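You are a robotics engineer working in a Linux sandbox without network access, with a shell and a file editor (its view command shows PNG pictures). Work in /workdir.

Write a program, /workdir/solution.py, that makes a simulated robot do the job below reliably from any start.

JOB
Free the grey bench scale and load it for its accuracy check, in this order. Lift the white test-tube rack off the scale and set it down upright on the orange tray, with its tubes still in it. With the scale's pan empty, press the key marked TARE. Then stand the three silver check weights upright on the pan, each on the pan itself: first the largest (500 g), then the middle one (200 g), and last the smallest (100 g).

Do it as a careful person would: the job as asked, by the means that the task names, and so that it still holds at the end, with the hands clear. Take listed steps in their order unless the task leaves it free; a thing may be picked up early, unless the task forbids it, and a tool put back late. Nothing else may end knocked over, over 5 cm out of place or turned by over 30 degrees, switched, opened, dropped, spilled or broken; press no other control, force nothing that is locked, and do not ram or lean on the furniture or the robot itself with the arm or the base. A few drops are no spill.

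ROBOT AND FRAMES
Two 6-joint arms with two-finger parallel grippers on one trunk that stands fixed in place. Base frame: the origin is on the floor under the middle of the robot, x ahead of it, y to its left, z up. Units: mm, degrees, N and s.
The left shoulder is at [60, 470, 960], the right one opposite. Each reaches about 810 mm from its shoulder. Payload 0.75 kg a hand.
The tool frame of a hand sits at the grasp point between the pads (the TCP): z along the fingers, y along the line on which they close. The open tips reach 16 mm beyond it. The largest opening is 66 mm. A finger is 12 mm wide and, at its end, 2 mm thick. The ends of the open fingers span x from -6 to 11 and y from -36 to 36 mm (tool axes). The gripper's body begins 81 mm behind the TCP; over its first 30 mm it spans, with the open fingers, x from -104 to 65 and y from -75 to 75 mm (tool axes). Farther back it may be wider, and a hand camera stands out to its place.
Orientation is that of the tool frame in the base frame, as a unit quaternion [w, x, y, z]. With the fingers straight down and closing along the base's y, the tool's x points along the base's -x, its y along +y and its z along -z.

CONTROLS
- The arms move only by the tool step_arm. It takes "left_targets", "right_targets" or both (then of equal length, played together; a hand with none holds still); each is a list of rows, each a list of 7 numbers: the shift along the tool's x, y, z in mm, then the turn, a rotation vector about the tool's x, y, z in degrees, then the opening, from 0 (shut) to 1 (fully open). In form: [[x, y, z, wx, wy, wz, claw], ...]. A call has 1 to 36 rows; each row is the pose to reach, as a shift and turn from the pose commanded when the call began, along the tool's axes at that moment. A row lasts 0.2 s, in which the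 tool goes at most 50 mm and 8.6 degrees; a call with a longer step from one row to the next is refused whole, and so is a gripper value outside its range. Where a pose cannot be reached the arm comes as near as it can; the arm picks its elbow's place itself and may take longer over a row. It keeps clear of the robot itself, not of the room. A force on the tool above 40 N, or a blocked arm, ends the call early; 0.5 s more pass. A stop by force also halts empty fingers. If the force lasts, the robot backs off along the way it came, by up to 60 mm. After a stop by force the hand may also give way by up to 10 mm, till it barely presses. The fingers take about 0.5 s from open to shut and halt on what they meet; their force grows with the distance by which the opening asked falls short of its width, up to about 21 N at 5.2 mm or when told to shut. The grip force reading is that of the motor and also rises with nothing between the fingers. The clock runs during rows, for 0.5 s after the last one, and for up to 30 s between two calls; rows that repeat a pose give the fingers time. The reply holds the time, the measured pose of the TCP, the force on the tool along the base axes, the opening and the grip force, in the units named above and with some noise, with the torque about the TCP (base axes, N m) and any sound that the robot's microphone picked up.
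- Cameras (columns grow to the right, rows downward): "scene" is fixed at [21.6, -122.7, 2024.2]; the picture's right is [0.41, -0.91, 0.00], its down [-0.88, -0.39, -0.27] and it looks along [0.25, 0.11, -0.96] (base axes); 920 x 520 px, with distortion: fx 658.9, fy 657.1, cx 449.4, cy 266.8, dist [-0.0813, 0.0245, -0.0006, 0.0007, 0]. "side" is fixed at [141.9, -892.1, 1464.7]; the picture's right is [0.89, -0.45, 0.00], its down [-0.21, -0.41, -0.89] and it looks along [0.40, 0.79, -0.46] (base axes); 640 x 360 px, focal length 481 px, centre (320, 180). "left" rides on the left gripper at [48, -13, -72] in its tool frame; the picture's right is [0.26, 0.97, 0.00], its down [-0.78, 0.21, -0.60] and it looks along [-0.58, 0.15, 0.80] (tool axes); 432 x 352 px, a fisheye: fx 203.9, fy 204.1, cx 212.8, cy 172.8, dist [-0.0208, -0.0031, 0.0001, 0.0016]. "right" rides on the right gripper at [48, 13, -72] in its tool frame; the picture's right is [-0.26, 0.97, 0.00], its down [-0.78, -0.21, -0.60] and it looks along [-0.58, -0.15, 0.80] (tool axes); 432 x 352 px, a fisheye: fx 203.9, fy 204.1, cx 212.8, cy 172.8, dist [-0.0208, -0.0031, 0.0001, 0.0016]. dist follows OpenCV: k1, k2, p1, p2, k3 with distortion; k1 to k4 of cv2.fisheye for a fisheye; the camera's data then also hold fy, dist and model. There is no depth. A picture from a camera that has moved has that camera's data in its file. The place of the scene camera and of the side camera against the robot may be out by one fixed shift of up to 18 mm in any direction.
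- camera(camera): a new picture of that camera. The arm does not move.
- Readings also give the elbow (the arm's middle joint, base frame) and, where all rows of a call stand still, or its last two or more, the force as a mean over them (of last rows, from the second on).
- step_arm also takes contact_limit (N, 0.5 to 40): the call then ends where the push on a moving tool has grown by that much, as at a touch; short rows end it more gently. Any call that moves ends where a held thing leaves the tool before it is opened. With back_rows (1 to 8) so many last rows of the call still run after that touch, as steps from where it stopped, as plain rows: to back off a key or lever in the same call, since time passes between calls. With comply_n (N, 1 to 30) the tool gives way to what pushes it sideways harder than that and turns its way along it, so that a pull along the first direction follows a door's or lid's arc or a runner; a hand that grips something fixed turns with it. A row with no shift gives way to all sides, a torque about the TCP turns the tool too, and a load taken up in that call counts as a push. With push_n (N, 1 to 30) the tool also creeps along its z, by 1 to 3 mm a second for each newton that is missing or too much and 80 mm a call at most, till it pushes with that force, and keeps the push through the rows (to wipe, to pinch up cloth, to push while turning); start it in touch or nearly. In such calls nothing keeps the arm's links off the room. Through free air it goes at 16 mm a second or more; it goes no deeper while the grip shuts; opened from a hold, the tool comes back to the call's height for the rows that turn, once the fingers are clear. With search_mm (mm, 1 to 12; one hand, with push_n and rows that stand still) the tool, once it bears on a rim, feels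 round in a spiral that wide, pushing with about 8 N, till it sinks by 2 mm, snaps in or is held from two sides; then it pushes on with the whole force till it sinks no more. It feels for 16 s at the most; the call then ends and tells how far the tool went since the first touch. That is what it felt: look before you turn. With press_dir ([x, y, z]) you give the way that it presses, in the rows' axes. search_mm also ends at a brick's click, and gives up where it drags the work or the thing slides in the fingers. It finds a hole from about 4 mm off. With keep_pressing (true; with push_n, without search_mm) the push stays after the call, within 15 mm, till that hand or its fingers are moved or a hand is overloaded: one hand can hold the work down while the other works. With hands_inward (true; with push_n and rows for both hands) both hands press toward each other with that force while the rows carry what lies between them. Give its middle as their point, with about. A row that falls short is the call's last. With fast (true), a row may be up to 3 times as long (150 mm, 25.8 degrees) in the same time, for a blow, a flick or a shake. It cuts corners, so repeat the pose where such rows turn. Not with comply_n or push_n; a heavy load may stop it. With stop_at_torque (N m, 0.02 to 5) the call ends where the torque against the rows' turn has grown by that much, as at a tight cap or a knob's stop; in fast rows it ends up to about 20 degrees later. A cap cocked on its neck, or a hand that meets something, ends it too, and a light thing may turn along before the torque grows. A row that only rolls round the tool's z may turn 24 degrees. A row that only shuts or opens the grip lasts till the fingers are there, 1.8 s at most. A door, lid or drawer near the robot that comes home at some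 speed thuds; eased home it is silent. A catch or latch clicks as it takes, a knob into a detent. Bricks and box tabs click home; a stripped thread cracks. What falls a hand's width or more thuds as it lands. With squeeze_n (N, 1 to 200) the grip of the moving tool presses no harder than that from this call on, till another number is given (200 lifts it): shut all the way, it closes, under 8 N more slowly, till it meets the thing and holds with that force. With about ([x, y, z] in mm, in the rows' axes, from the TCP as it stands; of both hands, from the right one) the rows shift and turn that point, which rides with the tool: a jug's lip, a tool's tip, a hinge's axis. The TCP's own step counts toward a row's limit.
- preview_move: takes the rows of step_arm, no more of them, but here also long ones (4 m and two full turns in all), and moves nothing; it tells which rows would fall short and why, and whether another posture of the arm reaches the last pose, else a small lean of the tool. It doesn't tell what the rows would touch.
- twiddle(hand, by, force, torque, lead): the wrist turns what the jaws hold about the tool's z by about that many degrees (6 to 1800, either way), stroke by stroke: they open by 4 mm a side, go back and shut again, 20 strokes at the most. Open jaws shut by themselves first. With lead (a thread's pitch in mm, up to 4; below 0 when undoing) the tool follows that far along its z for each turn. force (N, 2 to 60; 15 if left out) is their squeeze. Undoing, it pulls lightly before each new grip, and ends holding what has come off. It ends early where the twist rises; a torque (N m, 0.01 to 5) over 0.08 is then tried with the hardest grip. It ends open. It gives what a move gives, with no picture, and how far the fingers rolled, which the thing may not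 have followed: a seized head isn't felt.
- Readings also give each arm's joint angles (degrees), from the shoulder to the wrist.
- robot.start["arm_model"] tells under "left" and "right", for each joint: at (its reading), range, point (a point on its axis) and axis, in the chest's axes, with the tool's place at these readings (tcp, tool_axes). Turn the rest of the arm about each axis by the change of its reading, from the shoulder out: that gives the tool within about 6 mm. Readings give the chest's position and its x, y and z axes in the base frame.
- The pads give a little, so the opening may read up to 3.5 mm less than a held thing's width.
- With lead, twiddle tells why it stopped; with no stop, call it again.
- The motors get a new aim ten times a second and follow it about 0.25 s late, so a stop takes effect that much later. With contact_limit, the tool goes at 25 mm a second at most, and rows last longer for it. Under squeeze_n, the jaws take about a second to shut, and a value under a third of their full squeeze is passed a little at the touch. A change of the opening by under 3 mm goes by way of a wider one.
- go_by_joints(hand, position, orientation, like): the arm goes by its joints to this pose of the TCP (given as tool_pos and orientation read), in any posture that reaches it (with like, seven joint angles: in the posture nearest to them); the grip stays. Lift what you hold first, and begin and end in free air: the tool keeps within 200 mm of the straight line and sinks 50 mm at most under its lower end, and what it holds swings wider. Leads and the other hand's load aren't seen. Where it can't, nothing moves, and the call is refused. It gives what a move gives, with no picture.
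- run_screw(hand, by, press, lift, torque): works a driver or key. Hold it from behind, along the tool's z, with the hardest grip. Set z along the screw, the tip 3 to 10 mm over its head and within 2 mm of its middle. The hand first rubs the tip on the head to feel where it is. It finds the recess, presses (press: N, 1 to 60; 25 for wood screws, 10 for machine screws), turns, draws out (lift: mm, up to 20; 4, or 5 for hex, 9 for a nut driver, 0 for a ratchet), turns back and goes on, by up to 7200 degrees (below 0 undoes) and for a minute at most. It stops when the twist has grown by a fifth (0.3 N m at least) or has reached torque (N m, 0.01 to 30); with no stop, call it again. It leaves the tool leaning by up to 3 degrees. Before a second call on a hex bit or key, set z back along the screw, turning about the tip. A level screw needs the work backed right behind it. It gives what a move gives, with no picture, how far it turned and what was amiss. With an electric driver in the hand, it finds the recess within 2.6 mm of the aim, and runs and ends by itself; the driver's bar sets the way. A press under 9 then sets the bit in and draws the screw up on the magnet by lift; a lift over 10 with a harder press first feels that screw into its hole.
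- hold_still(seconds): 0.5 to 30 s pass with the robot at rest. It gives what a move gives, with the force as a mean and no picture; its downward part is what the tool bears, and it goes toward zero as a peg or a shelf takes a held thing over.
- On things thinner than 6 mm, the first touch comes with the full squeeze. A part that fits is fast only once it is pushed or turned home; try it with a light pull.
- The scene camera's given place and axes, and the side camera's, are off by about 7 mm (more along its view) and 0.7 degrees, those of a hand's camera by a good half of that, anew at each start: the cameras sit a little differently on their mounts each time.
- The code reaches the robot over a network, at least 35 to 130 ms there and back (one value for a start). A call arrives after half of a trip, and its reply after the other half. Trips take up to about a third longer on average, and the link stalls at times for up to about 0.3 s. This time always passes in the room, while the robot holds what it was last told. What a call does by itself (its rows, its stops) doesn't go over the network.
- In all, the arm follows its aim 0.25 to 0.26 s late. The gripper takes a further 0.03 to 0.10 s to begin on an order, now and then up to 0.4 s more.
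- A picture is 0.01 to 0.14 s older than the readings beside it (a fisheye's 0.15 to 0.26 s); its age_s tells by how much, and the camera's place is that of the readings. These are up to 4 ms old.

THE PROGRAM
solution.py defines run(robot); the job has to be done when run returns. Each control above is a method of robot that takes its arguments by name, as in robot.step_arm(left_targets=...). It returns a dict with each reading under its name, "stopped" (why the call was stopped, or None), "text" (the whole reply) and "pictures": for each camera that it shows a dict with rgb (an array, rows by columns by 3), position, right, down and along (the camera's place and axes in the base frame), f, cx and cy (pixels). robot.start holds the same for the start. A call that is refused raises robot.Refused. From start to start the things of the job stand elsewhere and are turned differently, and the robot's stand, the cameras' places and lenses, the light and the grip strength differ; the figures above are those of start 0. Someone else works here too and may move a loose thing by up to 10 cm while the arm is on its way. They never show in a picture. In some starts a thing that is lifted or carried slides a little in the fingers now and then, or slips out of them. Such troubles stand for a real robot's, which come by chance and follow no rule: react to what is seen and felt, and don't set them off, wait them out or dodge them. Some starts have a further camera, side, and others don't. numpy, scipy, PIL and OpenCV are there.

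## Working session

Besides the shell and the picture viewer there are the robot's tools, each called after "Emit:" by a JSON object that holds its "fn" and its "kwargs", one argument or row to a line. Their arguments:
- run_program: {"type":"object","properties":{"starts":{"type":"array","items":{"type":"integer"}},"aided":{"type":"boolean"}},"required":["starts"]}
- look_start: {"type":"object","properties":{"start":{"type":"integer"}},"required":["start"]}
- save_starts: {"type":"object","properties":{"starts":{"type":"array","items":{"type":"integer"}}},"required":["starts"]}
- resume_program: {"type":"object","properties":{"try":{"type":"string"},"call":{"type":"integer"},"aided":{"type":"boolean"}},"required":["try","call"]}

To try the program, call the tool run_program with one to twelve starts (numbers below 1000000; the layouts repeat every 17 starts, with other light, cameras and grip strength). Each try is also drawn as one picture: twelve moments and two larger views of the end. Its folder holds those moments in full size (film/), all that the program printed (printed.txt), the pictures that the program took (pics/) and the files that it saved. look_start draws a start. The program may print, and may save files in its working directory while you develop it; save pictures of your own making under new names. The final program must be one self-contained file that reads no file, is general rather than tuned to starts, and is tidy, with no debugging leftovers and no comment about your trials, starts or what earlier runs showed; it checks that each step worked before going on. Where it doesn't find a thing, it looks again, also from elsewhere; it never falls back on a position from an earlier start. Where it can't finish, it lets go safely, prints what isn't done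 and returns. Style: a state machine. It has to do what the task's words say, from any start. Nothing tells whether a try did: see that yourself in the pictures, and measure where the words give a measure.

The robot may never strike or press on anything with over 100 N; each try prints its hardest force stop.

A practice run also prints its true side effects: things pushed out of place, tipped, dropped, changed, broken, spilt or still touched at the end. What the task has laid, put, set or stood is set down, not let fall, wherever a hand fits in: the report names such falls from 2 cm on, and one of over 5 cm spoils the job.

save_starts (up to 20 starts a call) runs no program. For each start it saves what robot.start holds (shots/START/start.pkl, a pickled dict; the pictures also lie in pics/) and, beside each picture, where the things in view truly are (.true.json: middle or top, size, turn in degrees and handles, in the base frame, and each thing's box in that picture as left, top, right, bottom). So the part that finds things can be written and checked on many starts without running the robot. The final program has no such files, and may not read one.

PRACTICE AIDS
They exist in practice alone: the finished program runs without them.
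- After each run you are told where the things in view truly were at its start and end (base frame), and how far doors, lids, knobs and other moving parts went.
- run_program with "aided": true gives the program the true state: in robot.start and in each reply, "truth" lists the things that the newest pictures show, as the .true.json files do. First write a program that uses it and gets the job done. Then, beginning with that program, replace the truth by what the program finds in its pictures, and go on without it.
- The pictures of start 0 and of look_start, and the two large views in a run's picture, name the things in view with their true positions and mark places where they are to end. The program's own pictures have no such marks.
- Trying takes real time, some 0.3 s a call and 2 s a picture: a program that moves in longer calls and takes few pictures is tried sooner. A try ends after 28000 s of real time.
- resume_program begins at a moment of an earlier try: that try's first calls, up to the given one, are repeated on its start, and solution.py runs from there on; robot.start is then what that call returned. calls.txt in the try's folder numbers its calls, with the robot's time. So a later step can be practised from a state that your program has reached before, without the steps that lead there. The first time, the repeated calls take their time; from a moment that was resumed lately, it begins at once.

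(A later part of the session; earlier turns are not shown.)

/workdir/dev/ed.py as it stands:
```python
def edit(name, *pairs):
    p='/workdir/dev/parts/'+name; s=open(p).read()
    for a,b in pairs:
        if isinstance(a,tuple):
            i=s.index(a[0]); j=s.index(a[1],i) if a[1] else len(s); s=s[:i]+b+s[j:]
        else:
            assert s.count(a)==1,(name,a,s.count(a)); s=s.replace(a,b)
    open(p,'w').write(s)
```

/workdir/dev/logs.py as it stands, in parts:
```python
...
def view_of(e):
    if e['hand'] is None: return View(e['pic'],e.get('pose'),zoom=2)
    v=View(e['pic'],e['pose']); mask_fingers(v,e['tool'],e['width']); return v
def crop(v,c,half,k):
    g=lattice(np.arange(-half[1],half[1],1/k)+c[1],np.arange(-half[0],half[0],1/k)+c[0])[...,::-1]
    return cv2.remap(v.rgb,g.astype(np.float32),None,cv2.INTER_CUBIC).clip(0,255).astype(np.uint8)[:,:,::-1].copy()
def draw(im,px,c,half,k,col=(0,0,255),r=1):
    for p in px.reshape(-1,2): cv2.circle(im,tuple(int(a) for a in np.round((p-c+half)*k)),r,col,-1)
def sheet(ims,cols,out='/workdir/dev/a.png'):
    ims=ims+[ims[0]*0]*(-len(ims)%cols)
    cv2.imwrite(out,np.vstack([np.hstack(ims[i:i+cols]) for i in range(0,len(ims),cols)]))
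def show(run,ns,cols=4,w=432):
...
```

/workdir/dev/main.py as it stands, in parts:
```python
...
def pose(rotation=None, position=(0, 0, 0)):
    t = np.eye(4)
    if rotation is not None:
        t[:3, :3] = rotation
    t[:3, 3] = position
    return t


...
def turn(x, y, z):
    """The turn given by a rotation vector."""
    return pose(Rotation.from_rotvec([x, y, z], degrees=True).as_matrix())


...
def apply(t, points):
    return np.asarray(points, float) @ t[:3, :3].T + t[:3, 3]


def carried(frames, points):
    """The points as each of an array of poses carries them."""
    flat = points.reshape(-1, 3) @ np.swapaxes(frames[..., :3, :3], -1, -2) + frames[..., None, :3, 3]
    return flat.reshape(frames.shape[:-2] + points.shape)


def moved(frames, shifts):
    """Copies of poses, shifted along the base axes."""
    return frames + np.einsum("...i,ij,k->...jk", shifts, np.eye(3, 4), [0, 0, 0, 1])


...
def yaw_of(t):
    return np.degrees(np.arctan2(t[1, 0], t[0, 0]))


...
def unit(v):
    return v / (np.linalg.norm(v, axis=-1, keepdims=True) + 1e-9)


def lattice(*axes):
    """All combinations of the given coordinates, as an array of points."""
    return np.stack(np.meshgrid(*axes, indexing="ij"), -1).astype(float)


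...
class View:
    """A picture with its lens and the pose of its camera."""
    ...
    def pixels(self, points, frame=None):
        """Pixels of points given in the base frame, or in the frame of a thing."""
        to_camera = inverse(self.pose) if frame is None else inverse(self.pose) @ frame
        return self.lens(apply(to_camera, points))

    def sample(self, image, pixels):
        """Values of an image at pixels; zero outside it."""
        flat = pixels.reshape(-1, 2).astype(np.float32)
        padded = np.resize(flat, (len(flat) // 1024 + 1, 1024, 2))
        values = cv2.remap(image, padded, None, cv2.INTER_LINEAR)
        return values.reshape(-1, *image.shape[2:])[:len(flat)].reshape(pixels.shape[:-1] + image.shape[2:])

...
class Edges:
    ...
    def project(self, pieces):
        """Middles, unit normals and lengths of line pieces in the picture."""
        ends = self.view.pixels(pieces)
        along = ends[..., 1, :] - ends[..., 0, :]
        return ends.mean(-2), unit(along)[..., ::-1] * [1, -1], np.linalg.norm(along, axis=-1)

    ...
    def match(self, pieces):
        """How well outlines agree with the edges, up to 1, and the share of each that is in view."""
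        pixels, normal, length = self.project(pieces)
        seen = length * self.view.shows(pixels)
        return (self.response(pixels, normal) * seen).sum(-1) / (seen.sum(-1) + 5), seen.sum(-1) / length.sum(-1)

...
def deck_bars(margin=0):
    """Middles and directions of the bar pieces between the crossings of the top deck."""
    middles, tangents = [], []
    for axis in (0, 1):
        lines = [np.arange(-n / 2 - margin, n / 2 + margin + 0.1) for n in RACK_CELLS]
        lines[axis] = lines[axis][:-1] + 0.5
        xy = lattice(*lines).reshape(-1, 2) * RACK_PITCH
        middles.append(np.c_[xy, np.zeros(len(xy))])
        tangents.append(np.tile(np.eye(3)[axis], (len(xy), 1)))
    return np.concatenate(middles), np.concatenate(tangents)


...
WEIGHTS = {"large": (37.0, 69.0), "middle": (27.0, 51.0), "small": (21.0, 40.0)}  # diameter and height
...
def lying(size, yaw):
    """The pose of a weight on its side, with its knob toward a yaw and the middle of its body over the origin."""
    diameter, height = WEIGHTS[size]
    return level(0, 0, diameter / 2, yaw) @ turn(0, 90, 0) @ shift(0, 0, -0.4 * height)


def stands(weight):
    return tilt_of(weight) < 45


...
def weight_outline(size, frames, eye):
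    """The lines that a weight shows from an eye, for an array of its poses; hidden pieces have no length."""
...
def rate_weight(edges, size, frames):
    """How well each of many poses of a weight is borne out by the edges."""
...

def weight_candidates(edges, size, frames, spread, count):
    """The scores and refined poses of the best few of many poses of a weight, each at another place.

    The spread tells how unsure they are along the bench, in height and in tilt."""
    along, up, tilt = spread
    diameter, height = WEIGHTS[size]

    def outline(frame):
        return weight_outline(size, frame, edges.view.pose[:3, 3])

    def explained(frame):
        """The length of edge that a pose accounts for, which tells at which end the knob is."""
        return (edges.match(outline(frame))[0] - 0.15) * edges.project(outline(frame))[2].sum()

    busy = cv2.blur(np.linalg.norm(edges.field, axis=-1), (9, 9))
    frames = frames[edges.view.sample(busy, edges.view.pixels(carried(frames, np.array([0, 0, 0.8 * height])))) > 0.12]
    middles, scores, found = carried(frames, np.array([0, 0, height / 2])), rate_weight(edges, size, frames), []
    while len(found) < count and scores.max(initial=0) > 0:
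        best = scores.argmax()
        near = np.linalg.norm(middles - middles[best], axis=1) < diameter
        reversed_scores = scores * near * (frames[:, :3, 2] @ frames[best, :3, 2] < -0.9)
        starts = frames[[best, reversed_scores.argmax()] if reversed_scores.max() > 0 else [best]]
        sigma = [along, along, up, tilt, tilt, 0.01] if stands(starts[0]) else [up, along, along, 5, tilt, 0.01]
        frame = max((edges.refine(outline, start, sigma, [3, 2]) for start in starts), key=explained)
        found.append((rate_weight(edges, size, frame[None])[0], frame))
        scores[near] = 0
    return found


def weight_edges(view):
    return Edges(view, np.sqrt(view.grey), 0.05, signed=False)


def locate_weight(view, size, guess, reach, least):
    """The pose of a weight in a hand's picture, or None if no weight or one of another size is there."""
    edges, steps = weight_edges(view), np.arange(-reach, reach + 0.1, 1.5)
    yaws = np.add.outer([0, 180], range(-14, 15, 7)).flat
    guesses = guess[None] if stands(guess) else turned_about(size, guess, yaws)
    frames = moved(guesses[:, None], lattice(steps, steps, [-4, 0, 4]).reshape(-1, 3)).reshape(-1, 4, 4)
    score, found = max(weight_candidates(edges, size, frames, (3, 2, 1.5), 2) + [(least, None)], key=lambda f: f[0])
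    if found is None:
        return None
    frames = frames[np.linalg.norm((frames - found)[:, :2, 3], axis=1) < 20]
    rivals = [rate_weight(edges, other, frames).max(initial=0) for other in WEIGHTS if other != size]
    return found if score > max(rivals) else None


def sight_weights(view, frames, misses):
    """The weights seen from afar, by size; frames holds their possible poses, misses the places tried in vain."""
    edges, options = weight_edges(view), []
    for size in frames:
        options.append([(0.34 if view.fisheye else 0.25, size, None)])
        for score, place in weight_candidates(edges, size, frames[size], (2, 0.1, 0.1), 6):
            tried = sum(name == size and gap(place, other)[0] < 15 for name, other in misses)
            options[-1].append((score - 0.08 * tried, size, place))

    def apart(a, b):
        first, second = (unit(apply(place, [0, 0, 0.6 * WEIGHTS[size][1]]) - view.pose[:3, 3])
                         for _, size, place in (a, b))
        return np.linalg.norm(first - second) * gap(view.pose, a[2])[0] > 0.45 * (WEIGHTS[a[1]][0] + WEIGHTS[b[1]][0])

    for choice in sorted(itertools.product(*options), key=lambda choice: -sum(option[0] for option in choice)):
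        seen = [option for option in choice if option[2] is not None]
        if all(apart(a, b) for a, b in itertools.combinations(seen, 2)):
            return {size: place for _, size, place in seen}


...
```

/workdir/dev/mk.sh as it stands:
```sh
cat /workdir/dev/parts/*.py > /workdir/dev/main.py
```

View /workdir/dev/a.png

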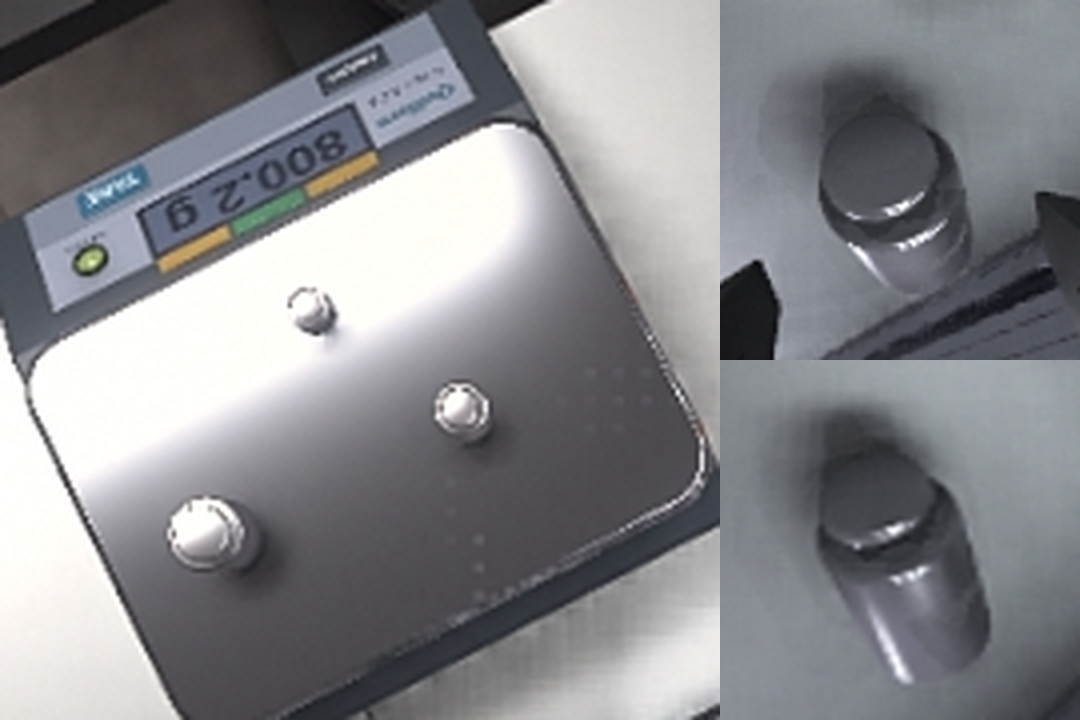

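```bash
cd /workdir/dev; cat > t_2013.py <<'EOF'
from logs import *
import json
from PIL import Image
P='/workdir/runs/032_start2013/pics/'
def load(n):
    pic=json.load(open(P+n+'.json')); pic['rgb']=np.array(Image.open(P+n+'.png').convert('RGB')); return pic
print(load('257_right').keys())
marks={'253':(214,98),'257':(205,66),'264':(206,118),'267':(198,58),'270':(203,78),'274':(210,115),'277':(200,50),'283':(210,115)}
ims=[]
for n,px in marks.items():
    v=View(load(n+'_right'))
    g=lattice(np.arange(600,860,2.),np.arange(-700,-400,2.),[863.5]).reshape(-1,3)
    c=g[np.linalg.norm(v.pixels(g)-px,axis=1).argmin()]
    edges=weight_edges(v); out=[]
    im=crop(v,np.array(px),(50,50),3)
    for lo,col in ((130,(0,255,0)),(-50,(0,0,255))):
        st=np.arange(-18,18.1,1.5)
        fr=moved(np.array([lying('middle',y) for y in range(lo,lo+101,7)])[:,None],lattice(st,st,[-6,-2,2,6]).reshape(-1,3)+[*c[:2],850]).reshape(-1,4,4)
        (s,f),=weight_candidates(edges,'middle',fr,(3,2,1.5),1)
        o=weight_outline('middle',f,v.pose[:3,3]); ex=(edges.match(o)[0]-.15)*edges.project(o)[2].sum()
        out.append(f"score {s:.2f} expl {ex:5.1f} mid {apply(f,[0,0,20])} yaw {yaw_of(f@turn(0,-90,0)):.0f}")
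        draw(im,v.pixels(o.reshape(-1,3)),np.array(px),(50,50),3,col)
    print(n,'| knob near:',out[0],'| knob far:',out[1]); ims.append(im)
sheet(ims,4)
EOF
python t_2013.py
```

```text
dict_keys(['position', 'right', 'down', 'along', 'f', 'cx', 'cy', 'fy', 'dist', 'model', 'age_s', 'rgb'])
253 | knob near: score 0.41 expl  54.2 mid [ 757.6 -410.7  866.3] yaw -146 | knob far: score 0.39 expl  46.9 mid [ 759.2 -409.9  865.4] yaw 35
257 | knob near: score 0.40 expl  51.0 mid [ 756.9 -409.8  865.3] yaw -144 | knob far: score 0.38 expl  41.4 mid [ 761.4 -406.6  861.7] yaw 38
264 | knob near: score 0.30 expl  47.4 mid [ 749.  -417.4  864.4] yaw -145 | knob far: score 0.45 expl  69.6 mid [ 760.2 -409.2  865.5] yaw 35
267 | knob near: score 0.40 expl  52.7 mid [ 757.6 -408.9  865. ] yaw -145 | knob far: score 0.38 expl  44.4 mid [ 759.  -407.9  864.2] yaw 36
270 | knob near: score 0.37 expl  46.2 mid [ 756.  -410.8  865. ] yaw -144 | knob far: score 0.37 expl  41.1 mid [ 760.3 -407.9  862.6] yaw 37
274 | knob near: score 0.28 expl  41.2 mid [ 747.3 -418.3  864.5] yaw -145 | knob far: score 0.46 expl  71.7 mid [ 760.  -409.3  865.3] yaw 36
277 | knob near: score 0.42 expl  56.7 mid [ 757.7 -408.7  866.4] yaw -145 | knob far: score 0.41 expl  49.8 mid [ 759.1 -407.8  865.5] yaw 36
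283 | knob near: score 0.29 expl  46.1 mid [ 745.9 -419.   865.1] yaw -146 | knob far: score 0.46 expl  74.1 mid [ 759.5 -409.6  865.6] yaw 36
```

View /workdir/dev/a.png

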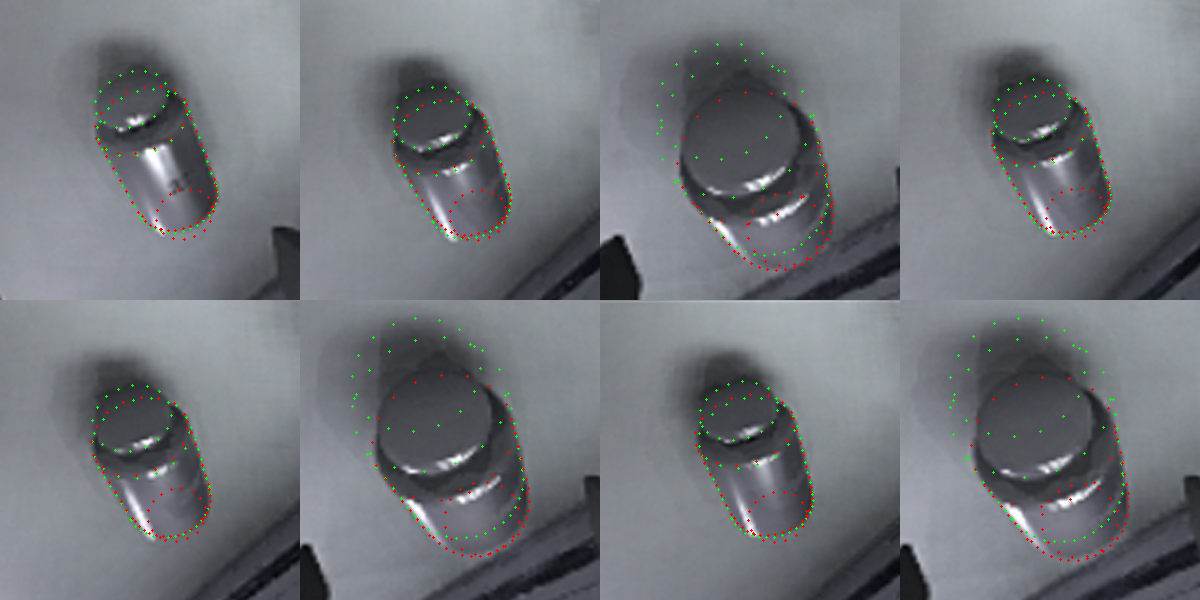

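```bash
cd /workdir/dev; cp main.py main_before33.py; python - <<'EOF'
from ed import edit
edit('o_find.py',
("""    busy = cv2.blur(np.linalg.norm(edges.field, axis=-1), (9, 9))
    frames = frames[edges.view.sample(busy, edges.view.pixels(carried(frames, np.array([0, 0, 0.8 * height])))) > 0.12]
    middles,""","""    middles,"""),
("""    edges, options = weight_edges(view), []
    for size in frames:
        options.append([(0.34 if view.fisheye else 0.25, size, None)])
        for score, place in weight_candidates(edges, size, frames[size], (2, 0.1, 0.1), 6):
""","""    edges, options = weight_edges(view), []
    busy = cv2.blur(np.linalg.norm(edges.field, axis=-1), (9, 9))
    for size, poses in frames.items():
        necks = view.pixels(carried(poses, np.array([0, 0, 0.8 * WEIGHTS[size][1]])))
        options.append([(0.34 if view.fisheye else 0.25, size, None)])
        for score, place in weight_candidates(edges, size, poses[view.sample(busy, necks) > 0.12], (2, 0.1, 0.1), 6):
"""))
EOF
cd ..; sh dev/mk.sh; diff dev/main_032.py dev/main.py; cd dev; python t_2013.py
```

```text
1160,1161d1159
<     busy = cv2.blur(np.linalg.norm(edges.field, axis=-1), (9, 9))
<     frames = frames[edges.view.sample(busy, edges.view.pixels(carried(frames, np.array([0, 0, 0.8 * height])))) > 0.12]
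1196c1194,1196
<     for size in frames:
---
>     busy = cv2.blur(np.linalg.norm(edges.field, axis=-1), (9, 9))
>     for size, poses in frames.items():
>         necks = view.pixels(carried(poses, np.array([0, 0, 0.8 * WEIGHTS[size][1]])))
1198c1198
<         for score, place in weight_candidates(edges, size, frames[size], (2, 0.1, 0.1), 6):
---
>         for score, place in weight_candidates(edges, size, poses[view.sample(busy, necks) > 0.12], (2, 0.1, 0.1), 6):
dict_keys(['position', 'right', 'down', 'along', 'f', 'cx', 'cy', 'fy', 'dist', 'model', 'age_s', 'rgb'])
253 | knob near: score 0.41 expl  54.2 mid [ 757.6 -410.7  866.3] yaw -146 | knob far: score 0.39 expl  46.9 mid [ 759.2 -409.9  865.4] yaw 35
257 | knob near: score 0.39 expl  49.7 mid [ 754.9 -411.3  867.1] yaw -144 | knob far: score 0.38 expl  41.4 mid [ 761.4 -406.6  861.7] yaw 38
264 | knob near: score 0.47 expl  92.8 mid [ 757.2 -411.2  866.2] yaw -145 | knob far: score 0.45 expl  69.6 mid [ 760.2 -409.2  865.5] yaw 35
267 | knob near: score 0.40 expl  52.7 mid [ 757.6 -408.9  865. ] yaw -145 | knob far: score 0.38 expl  44.4 mid [ 759.  -407.9  864.2] yaw 36
270 | knob near: score 0.37 expl  46.0 mid [ 755.5 -411.2  865.3] yaw -144 | knob far: score 0.37 expl  41.1 mid [ 760.3 -407.9  862.6] yaw 37
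274 | knob near: score 0.46 expl  90.2 mid [ 757.  -411.3  866.1] yaw -145 | knob far: score 0.46 expl  71.7 mid [ 760.  -409.3  865.3] yaw 36
277 | knob near: score 0.42 expl  56.7 mid [ 757.7 -408.7  866.4] yaw -145 | knob far: score 0.41 expl  49.8 mid [ 759.1 -407.8  865.5] yaw 36
283 | knob near: score 0.47 expl  95.1 mid [ 757.2 -411.1  866.2] yaw -145 | knob far: score 0.46 expl  74.1 mid [ 759.5 -409.6  865.6] yaw 36
```

```bash
cd /workdir/dev; cat > t_cmp33.py <<'EOF'
from logs import *
import main_before33 as old, main as new, time, collections
n=collections.Counter(); TT=collections.Counter(); ERR=collections.defaultdict(list)
for f in sorted(glob.glob('/workdir/runs/0[123][0-9]_*/log.pkl')):
    run=f.split('/')[-2]
    if int(run[:3])<15: continue
    try: L=[e for e in pickle.load(open(f,'rb')) if e['tag']=='take_weight' and e['hand'] and e.get('room')]
    except Exception as ex: continue
    for e in L:
        W=e['room']['weights']
        if not W: continue
        size=min(W,key=lambda s:np.linalg.norm(apply(W[s],[0,0,20])-e['tool'][:3,3])); d=np.linalg.norm(apply(W[size],[0,0,20])-e['tool'][:3,3])
        if d>130: continue
        up=stands(W[size])
        if up and int(run[:3])<26: continue
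        reach=27 if d>58 else 9
        v=view_of(e); R=[]
        for m in (old,new):
            t0=time.time(); R.append(m.locate_weight(v,size,W[size],reach,.27)); TT[m.__name__,up,reach]+=time.time()-t0
        n[up,reach]+=1
        a,b=R; t=e['truth'].get(size+' check weight')
        diff=(a is None)!=(b is None) or a is not None and np.linalg.norm((a-b)[:3,3])>2.5
        if diff:
            mid=lambda p: None if p is None else apply(p,[0,0,WEIGHTS[size][1]/2])
            print(run,e['n'],size,'up' if up else 'lying',reach,'old',mid(a),'new',mid(b),'belief',mid(W[size]),'true',t and t['centre'],'flip' if a is not None and b is not None and a[:3,2]@b[:3,2]<0 else '',flush=True)
print(dict(n)); print({k:round(v/n[k[1:]],2) for k,v in TT.items()})
EOF
timeout 570 python t_cmp33.py
```

```text
021_start59 285 middle lying 27 old None new [ 575.7 -226.2  981.3] belief [ 552.7 -225.6  974.5] true [578.0, -356.0, 875.0] 
```

```bash
cd /workdir/dev; pgrep -af t_cmp33; md5sum ../solution.py main_032.py main.py; sed -i "s/^print(dict(n)).*//" t_cmp33.py; cat >> t_cmp33.py <<'EOF'
    print('#',run,dict(n),{k:round(v/n[k[1:]],2) for k,v in TT.items()},flush=True)
print('# finished')
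EOF
OMP_NUM_THREADS=1 nohup python t_cmp33.py > cmp33.txt 2>&1 &
cd /workdir/dev; python - <<'EOF'
from logs import *
L=[e for e in pickle.load(open('/workdir/runs/021_start59/log.pkl','rb')) if 265<e['n']<310]
for e in L:
    t=e['truth'].get('middle check weight'); w=e['room']['weights'].get('middle')
    print(e['n'],e['tag'],e['hand'],t and (t['centre'],t.get('tilt')),None if w is None else apply(w,[0,0,25.5]))
show('021_start59',[e['n'] for e in L if e['hand']][:4],cols=4,w=320)
EOF
```

```text
3e6941358dd542dce1e33db034493646  ../solution.py
3e6941358dd542dce1e33db034493646  main_032.py
6e07e0a84cc72bb21bbcd26e62825783  main.py
267 survey None ([578.0, -356.0, 875.0], 0) [ 276.6 -266.   863.5]
268 find_weights None ([578.0, -356.0, 875.0], 0) [ 276.6 -266.   863.5]
269 find_weights None ([578.0, -356.0, 875.0], 0) [ 276.6 -266.   863.5]
272 find_weights right ([578.0, -356.0, 875.0], 0) [ 276.6 -266.   863.5]
275 survey None ([578.0, -356.0, 875.0], 0) [ 598.7 -359.8  863.5]
276 find_weights None ([578.0, -356.0, 875.0], 0) [ 598.7 -359.8  863.5]
277 find_weights None ([578.0, -356.0, 875.0], 0) [ 598.7 -359.8  863.5]
280 find_weights right ([578.0, -356.0, 875.0], 0) [ 598.7 -359.8  863.5]
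282 find_weights right ([578.0, -356.0, 875.0], 0) [ 598.7 -359.8  863.5]
285 take_weight right ([578.0, -356.0, 875.0], 0) [ 552.7 -225.6  974.5]
```

```bash
cd /workdir/dev; python - <<'EOF'
from logs import *
e=[e for e in pickle.load(open('/workdir/runs/021_start59/log.pkl','rb')) if e['n']==285][0]
v=view_of(e); W=e['room']['weights']['middle']
f=locate_weight(v,'middle',W,27,.27)
print(rate_weight(weight_edges(v),'middle',f[None]))
c=v.pixels(apply(f,[0,0,25])); im=crop(v,c,(90,70),3); raw=im.copy()
draw(im,v.pixels(weight_outline('middle',f,v.pose[:3,3]).reshape(-1,3)),c,(90,70),3,(0,255,0))
sheet([raw,im],2)
EOF
cat ../runs/021_start59/printed.txt | cut -c1-160; cat cmp33.txt | tail -3 | cut -c1-400
```

```text
[0.3]
[170] take_weight: the middle weight is out of reach
[172] take_weight: the middle weight is out of reach
[174] take_weight: the middle weight is out of reach
[180] take_weight: the middle weight is out of reach
[209] find_weights: weights not found: middle
[219] take_weight: the middle weight is not where it was seen
[228] take_weight: the middle weight is out of reach
[239] take_weight: the middle weight is not where it was seen
[254] take_weight: the middle weight is not where it was seen
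[264] take_weight: the middle weight is out of reach
[272] take_weight: the middle weight is out of reach
[285] take_weight: the middle weight is not where it was seen
Not done: standing the middle weight on the pan, standing the small weight on the pan
calls 288
```

View /workdir/dev/a.png

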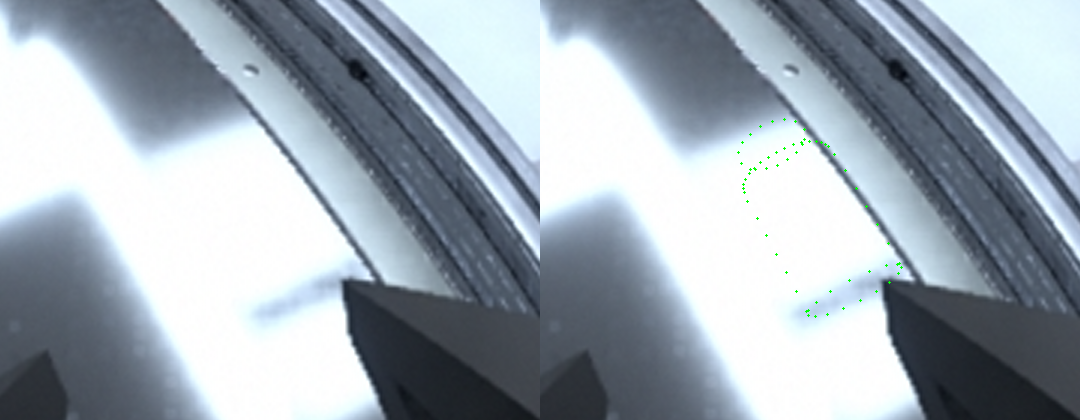

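```bash
cd /workdir/dev; sleep 560; grep -v '^#' cmp33.txt | cut -c1-220; tail -1 cmp33.txt | cut -c1-600
```

```text
021_start59 285 middle lying 27 old None new [ 575.7 -226.2  981.3] belief [ 552.7 -225.6  974.5] true [578.0, -356.0, 875.0] 
# finished
```

```bash
cd /workdir/dev; tail -2 cmp33.txt | cut -c1-700; grep -n "def weight_candidates" -A32 parts/o_find.py | tail -20
```

```text
# 030_start132 {(np.False_, 27): 62, (np.False_, 9): 19, (np.True_, 27): 136, (np.True_, 9): 126} {('main_before33', np.False_, 27): 2.38, ('main', np.False_, 27): 2.88, ('main_before33', np.False_, 9): 0.55, ('main', np.False_, 9): 0.56, ('main_before33', np.True_, 27): 0.35, ('main', np.True_, 27): 0.41, ('main_before33', np.True_, 9): 0.12, ('main', np.True_, 9): 0.11}
# finished
176-
177-    middles, scores, found = carried(frames, np.array([0, 0, height / 2])), rate_weight(edges, size, frames), []
178-    while len(found) < count and scores.max(initial=0) > 0:
179-        best = scores.argmax()
180-        near = np.linalg.norm(middles - middles[best], axis=1) < diameter
181-        reversed_scores = scores * near * (frames[:, :3, 2] @ frames[best, :3, 2] < -0.9)
182-        starts = frames[[best, reversed_scores.argmax()] if reversed_scores.max() > 0 else [best]]
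183-        sigma = [along, along, up, tilt, tilt, 0.01] if stands(starts[0]) else [up, along, along, 5, tilt, 0.01]
184-        frame = max((edges.refine(outline, start, sigma, [3, 2]) for start in starts), key=explained)
185-        found.append((rate_weight(edges, size, frame[None])[0], frame))
186-        scores[near] = 0
187-    return found
188-
189-
190-def weight_edges(view):
191-    return Edges(view, np.sqrt(view.grey), 0.05, signed=False)
192-
193-
194-def locate_weight(view, size, guess, reach, least):
195-    """The pose of a weight in a hand's picture, or None if no weight or one of another size is there."""
```

```bash
cd /workdir/dev; python - <<'EOF'
from ed import edit
edit('o_find.py',
("""    busy = cv2.blur(np.linalg.norm(edges.field, axis=-1), (9, 9))
    for size, poses in frames.items():
        necks = view.pixels(carried(poses, np.array([0, 0, 0.8 * WEIGHTS[size][1]])))
        options.append([(0.34 if view.fisheye else 0.25, size, None)])
        for score, place in weight_candidates(edges, size, poses[view.sample(busy, necks) > 0.12], (2, 0.1, 0.1), 6):
""","""    for size, poses in frames.items():
        options.append([(0.34 if view.fisheye else 0.25, size, None)])
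        for score, place in weight_candidates(edges, size, poses[shows_neck(edges, size, poses)], (2, 0.1, 0.1), 6):
"""),
("""def weight_candidates(""",'''def shows_neck(edges, size, frames):
    """Which of many poses of a weight have edges where its neck would be."""
    busy = cv2.blur(np.linalg.norm(edges.field, axis=-1), (9, 9))
    necks = carried(frames, np.array([0, 0, 0.8 * WEIGHTS[size][1]]))
    return edges.view.sample(busy, edges.view.pixels(necks)) > 0.12


def weight_candidates('''),
("""    score, found = max(weight_candidates(edges, size, frames, (3, 2, 1.5), 2) + [(least, None)], key=lambda f: f[0])
""","""    facing = frames[:, :3, 2] @ unit((view.pose - guess)[:3, 3]) > 0.65  # the knob's plain face then hides the neck
    likely = frames[facing | shows_neck(edges, size, frames)]
    score, found = max(weight_candidates(edges, size, likely, (3, 2, 1.5), 2) + [(least, None)], key=lambda f: f[0])
"""))
EOF
cd ..; sh dev/mk.sh; diff dev/main_032.py dev/main.py; awk 'length>120' dev/main.py | wc -l; cd dev; cat > t_2013b.py <<'EOF'
from logs import *
import json, main_032 as old
from PIL import Image
P='/workdir/runs/032_start2013/pics/'
def load(n):
    pic=json.load(open(P+n+'.json')); pic['rgb']=np.array(Image.open(P+n+'.png').convert('RGB')); return pic
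guess=moved(lying('middle',-145),[757,-410,852])
yaw=lambda f: None if f is None else round(yaw_of(f@turn(0,-90,0)))
for n,reach in (('253',27),('257',27),('264',9),('267',27),('270',27),('274',9),('277',27),('283',9)):
    v=View(load(n+'_right'))
    print(n,'old',yaw(old.locate_weight(v,'middle',guess,reach,.27)),'new',yaw(locate_weight(v,'middle',guess,reach,.27)),'facing',round(guess[:3,2]@unit((v.pose-guess)[:3,3]),2))
e=[e for e in pickle.load(open('/workdir/runs/021_start59/log.pkl','rb')) if e['n']==285][0]
print('glare:',locate_weight(view_of(e),'middle',e['room']['weights']['middle'],27,.27))
EOF
python t_2013b.py
```

```text
1145a1146,1152
> def shows_neck(edges, size, frames):
>     """Which of many poses of a weight have edges where its neck would be."""
>     busy = cv2.blur(np.linalg.norm(edges.field, axis=-1), (9, 9))
>     necks = carried(frames, np.array([0, 0, 0.8 * WEIGHTS[size][1]]))
>     return edges.view.sample(busy, edges.view.pixels(necks)) > 0.12
> 
> 
1160,1161d1166
<     busy = cv2.blur(np.linalg.norm(edges.field, axis=-1), (9, 9))
<     frames = frames[edges.view.sample(busy, edges.view.pixels(carried(frames, np.array([0, 0, 0.8 * height])))) > 0.12]
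1185c1190,1192
<     score, found = max(weight_candidates(edges, size, frames, (3, 2, 1.5), 2) + [(least, None)], key=lambda f: f[0])
---
>     facing = frames[:, :3, 2] @ unit((view.pose - guess)[:3, 3]) > 0.65  # the knob's plain face then hides the neck
>     likely = frames[facing | shows_neck(edges, size, frames)]
>     score, found = max(weight_candidates(edges, size, likely, (3, 2, 1.5), 2) + [(least, None)], key=lambda f: f[0])
1196c1203
<     for size in frames:
---
>     for size, poses in frames.items():
1198c1205
<         for score, place in weight_candidates(edges, size, frames[size], (2, 0.1, 0.1), 6):
---
>         for score, place in weight_candidates(edges, size, poses[shows_neck(edges, size, poses)], (2, 0.1, 0.1), 6):
0
253 old -146 new -146 facing 0.77
257 old -144 new -144 facing 0.83
264 old 36 new -145 facing 0.95
267 old -145 new -145 facing 0.82
270 old -144 new -144 facing 0.86
274 old 36 new -145 facing 0.94
277 old -145 new -145 facing 0.81
283 old -145 new -145 facing 0.94
glare: None
```

```bash
cd /workdir; cp dev/main.py dev/main_033.py; cp dev/solution_wrap.py solution.py; echo '{"drop":{"middle":-1}}' > dev/cfg.json; cat solution.py dev/cfg.json
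```

```text
import sys
sys.path.insert(0, "/workdir/dev")
from wrap import run
{"drop":{"middle":-1}}
```

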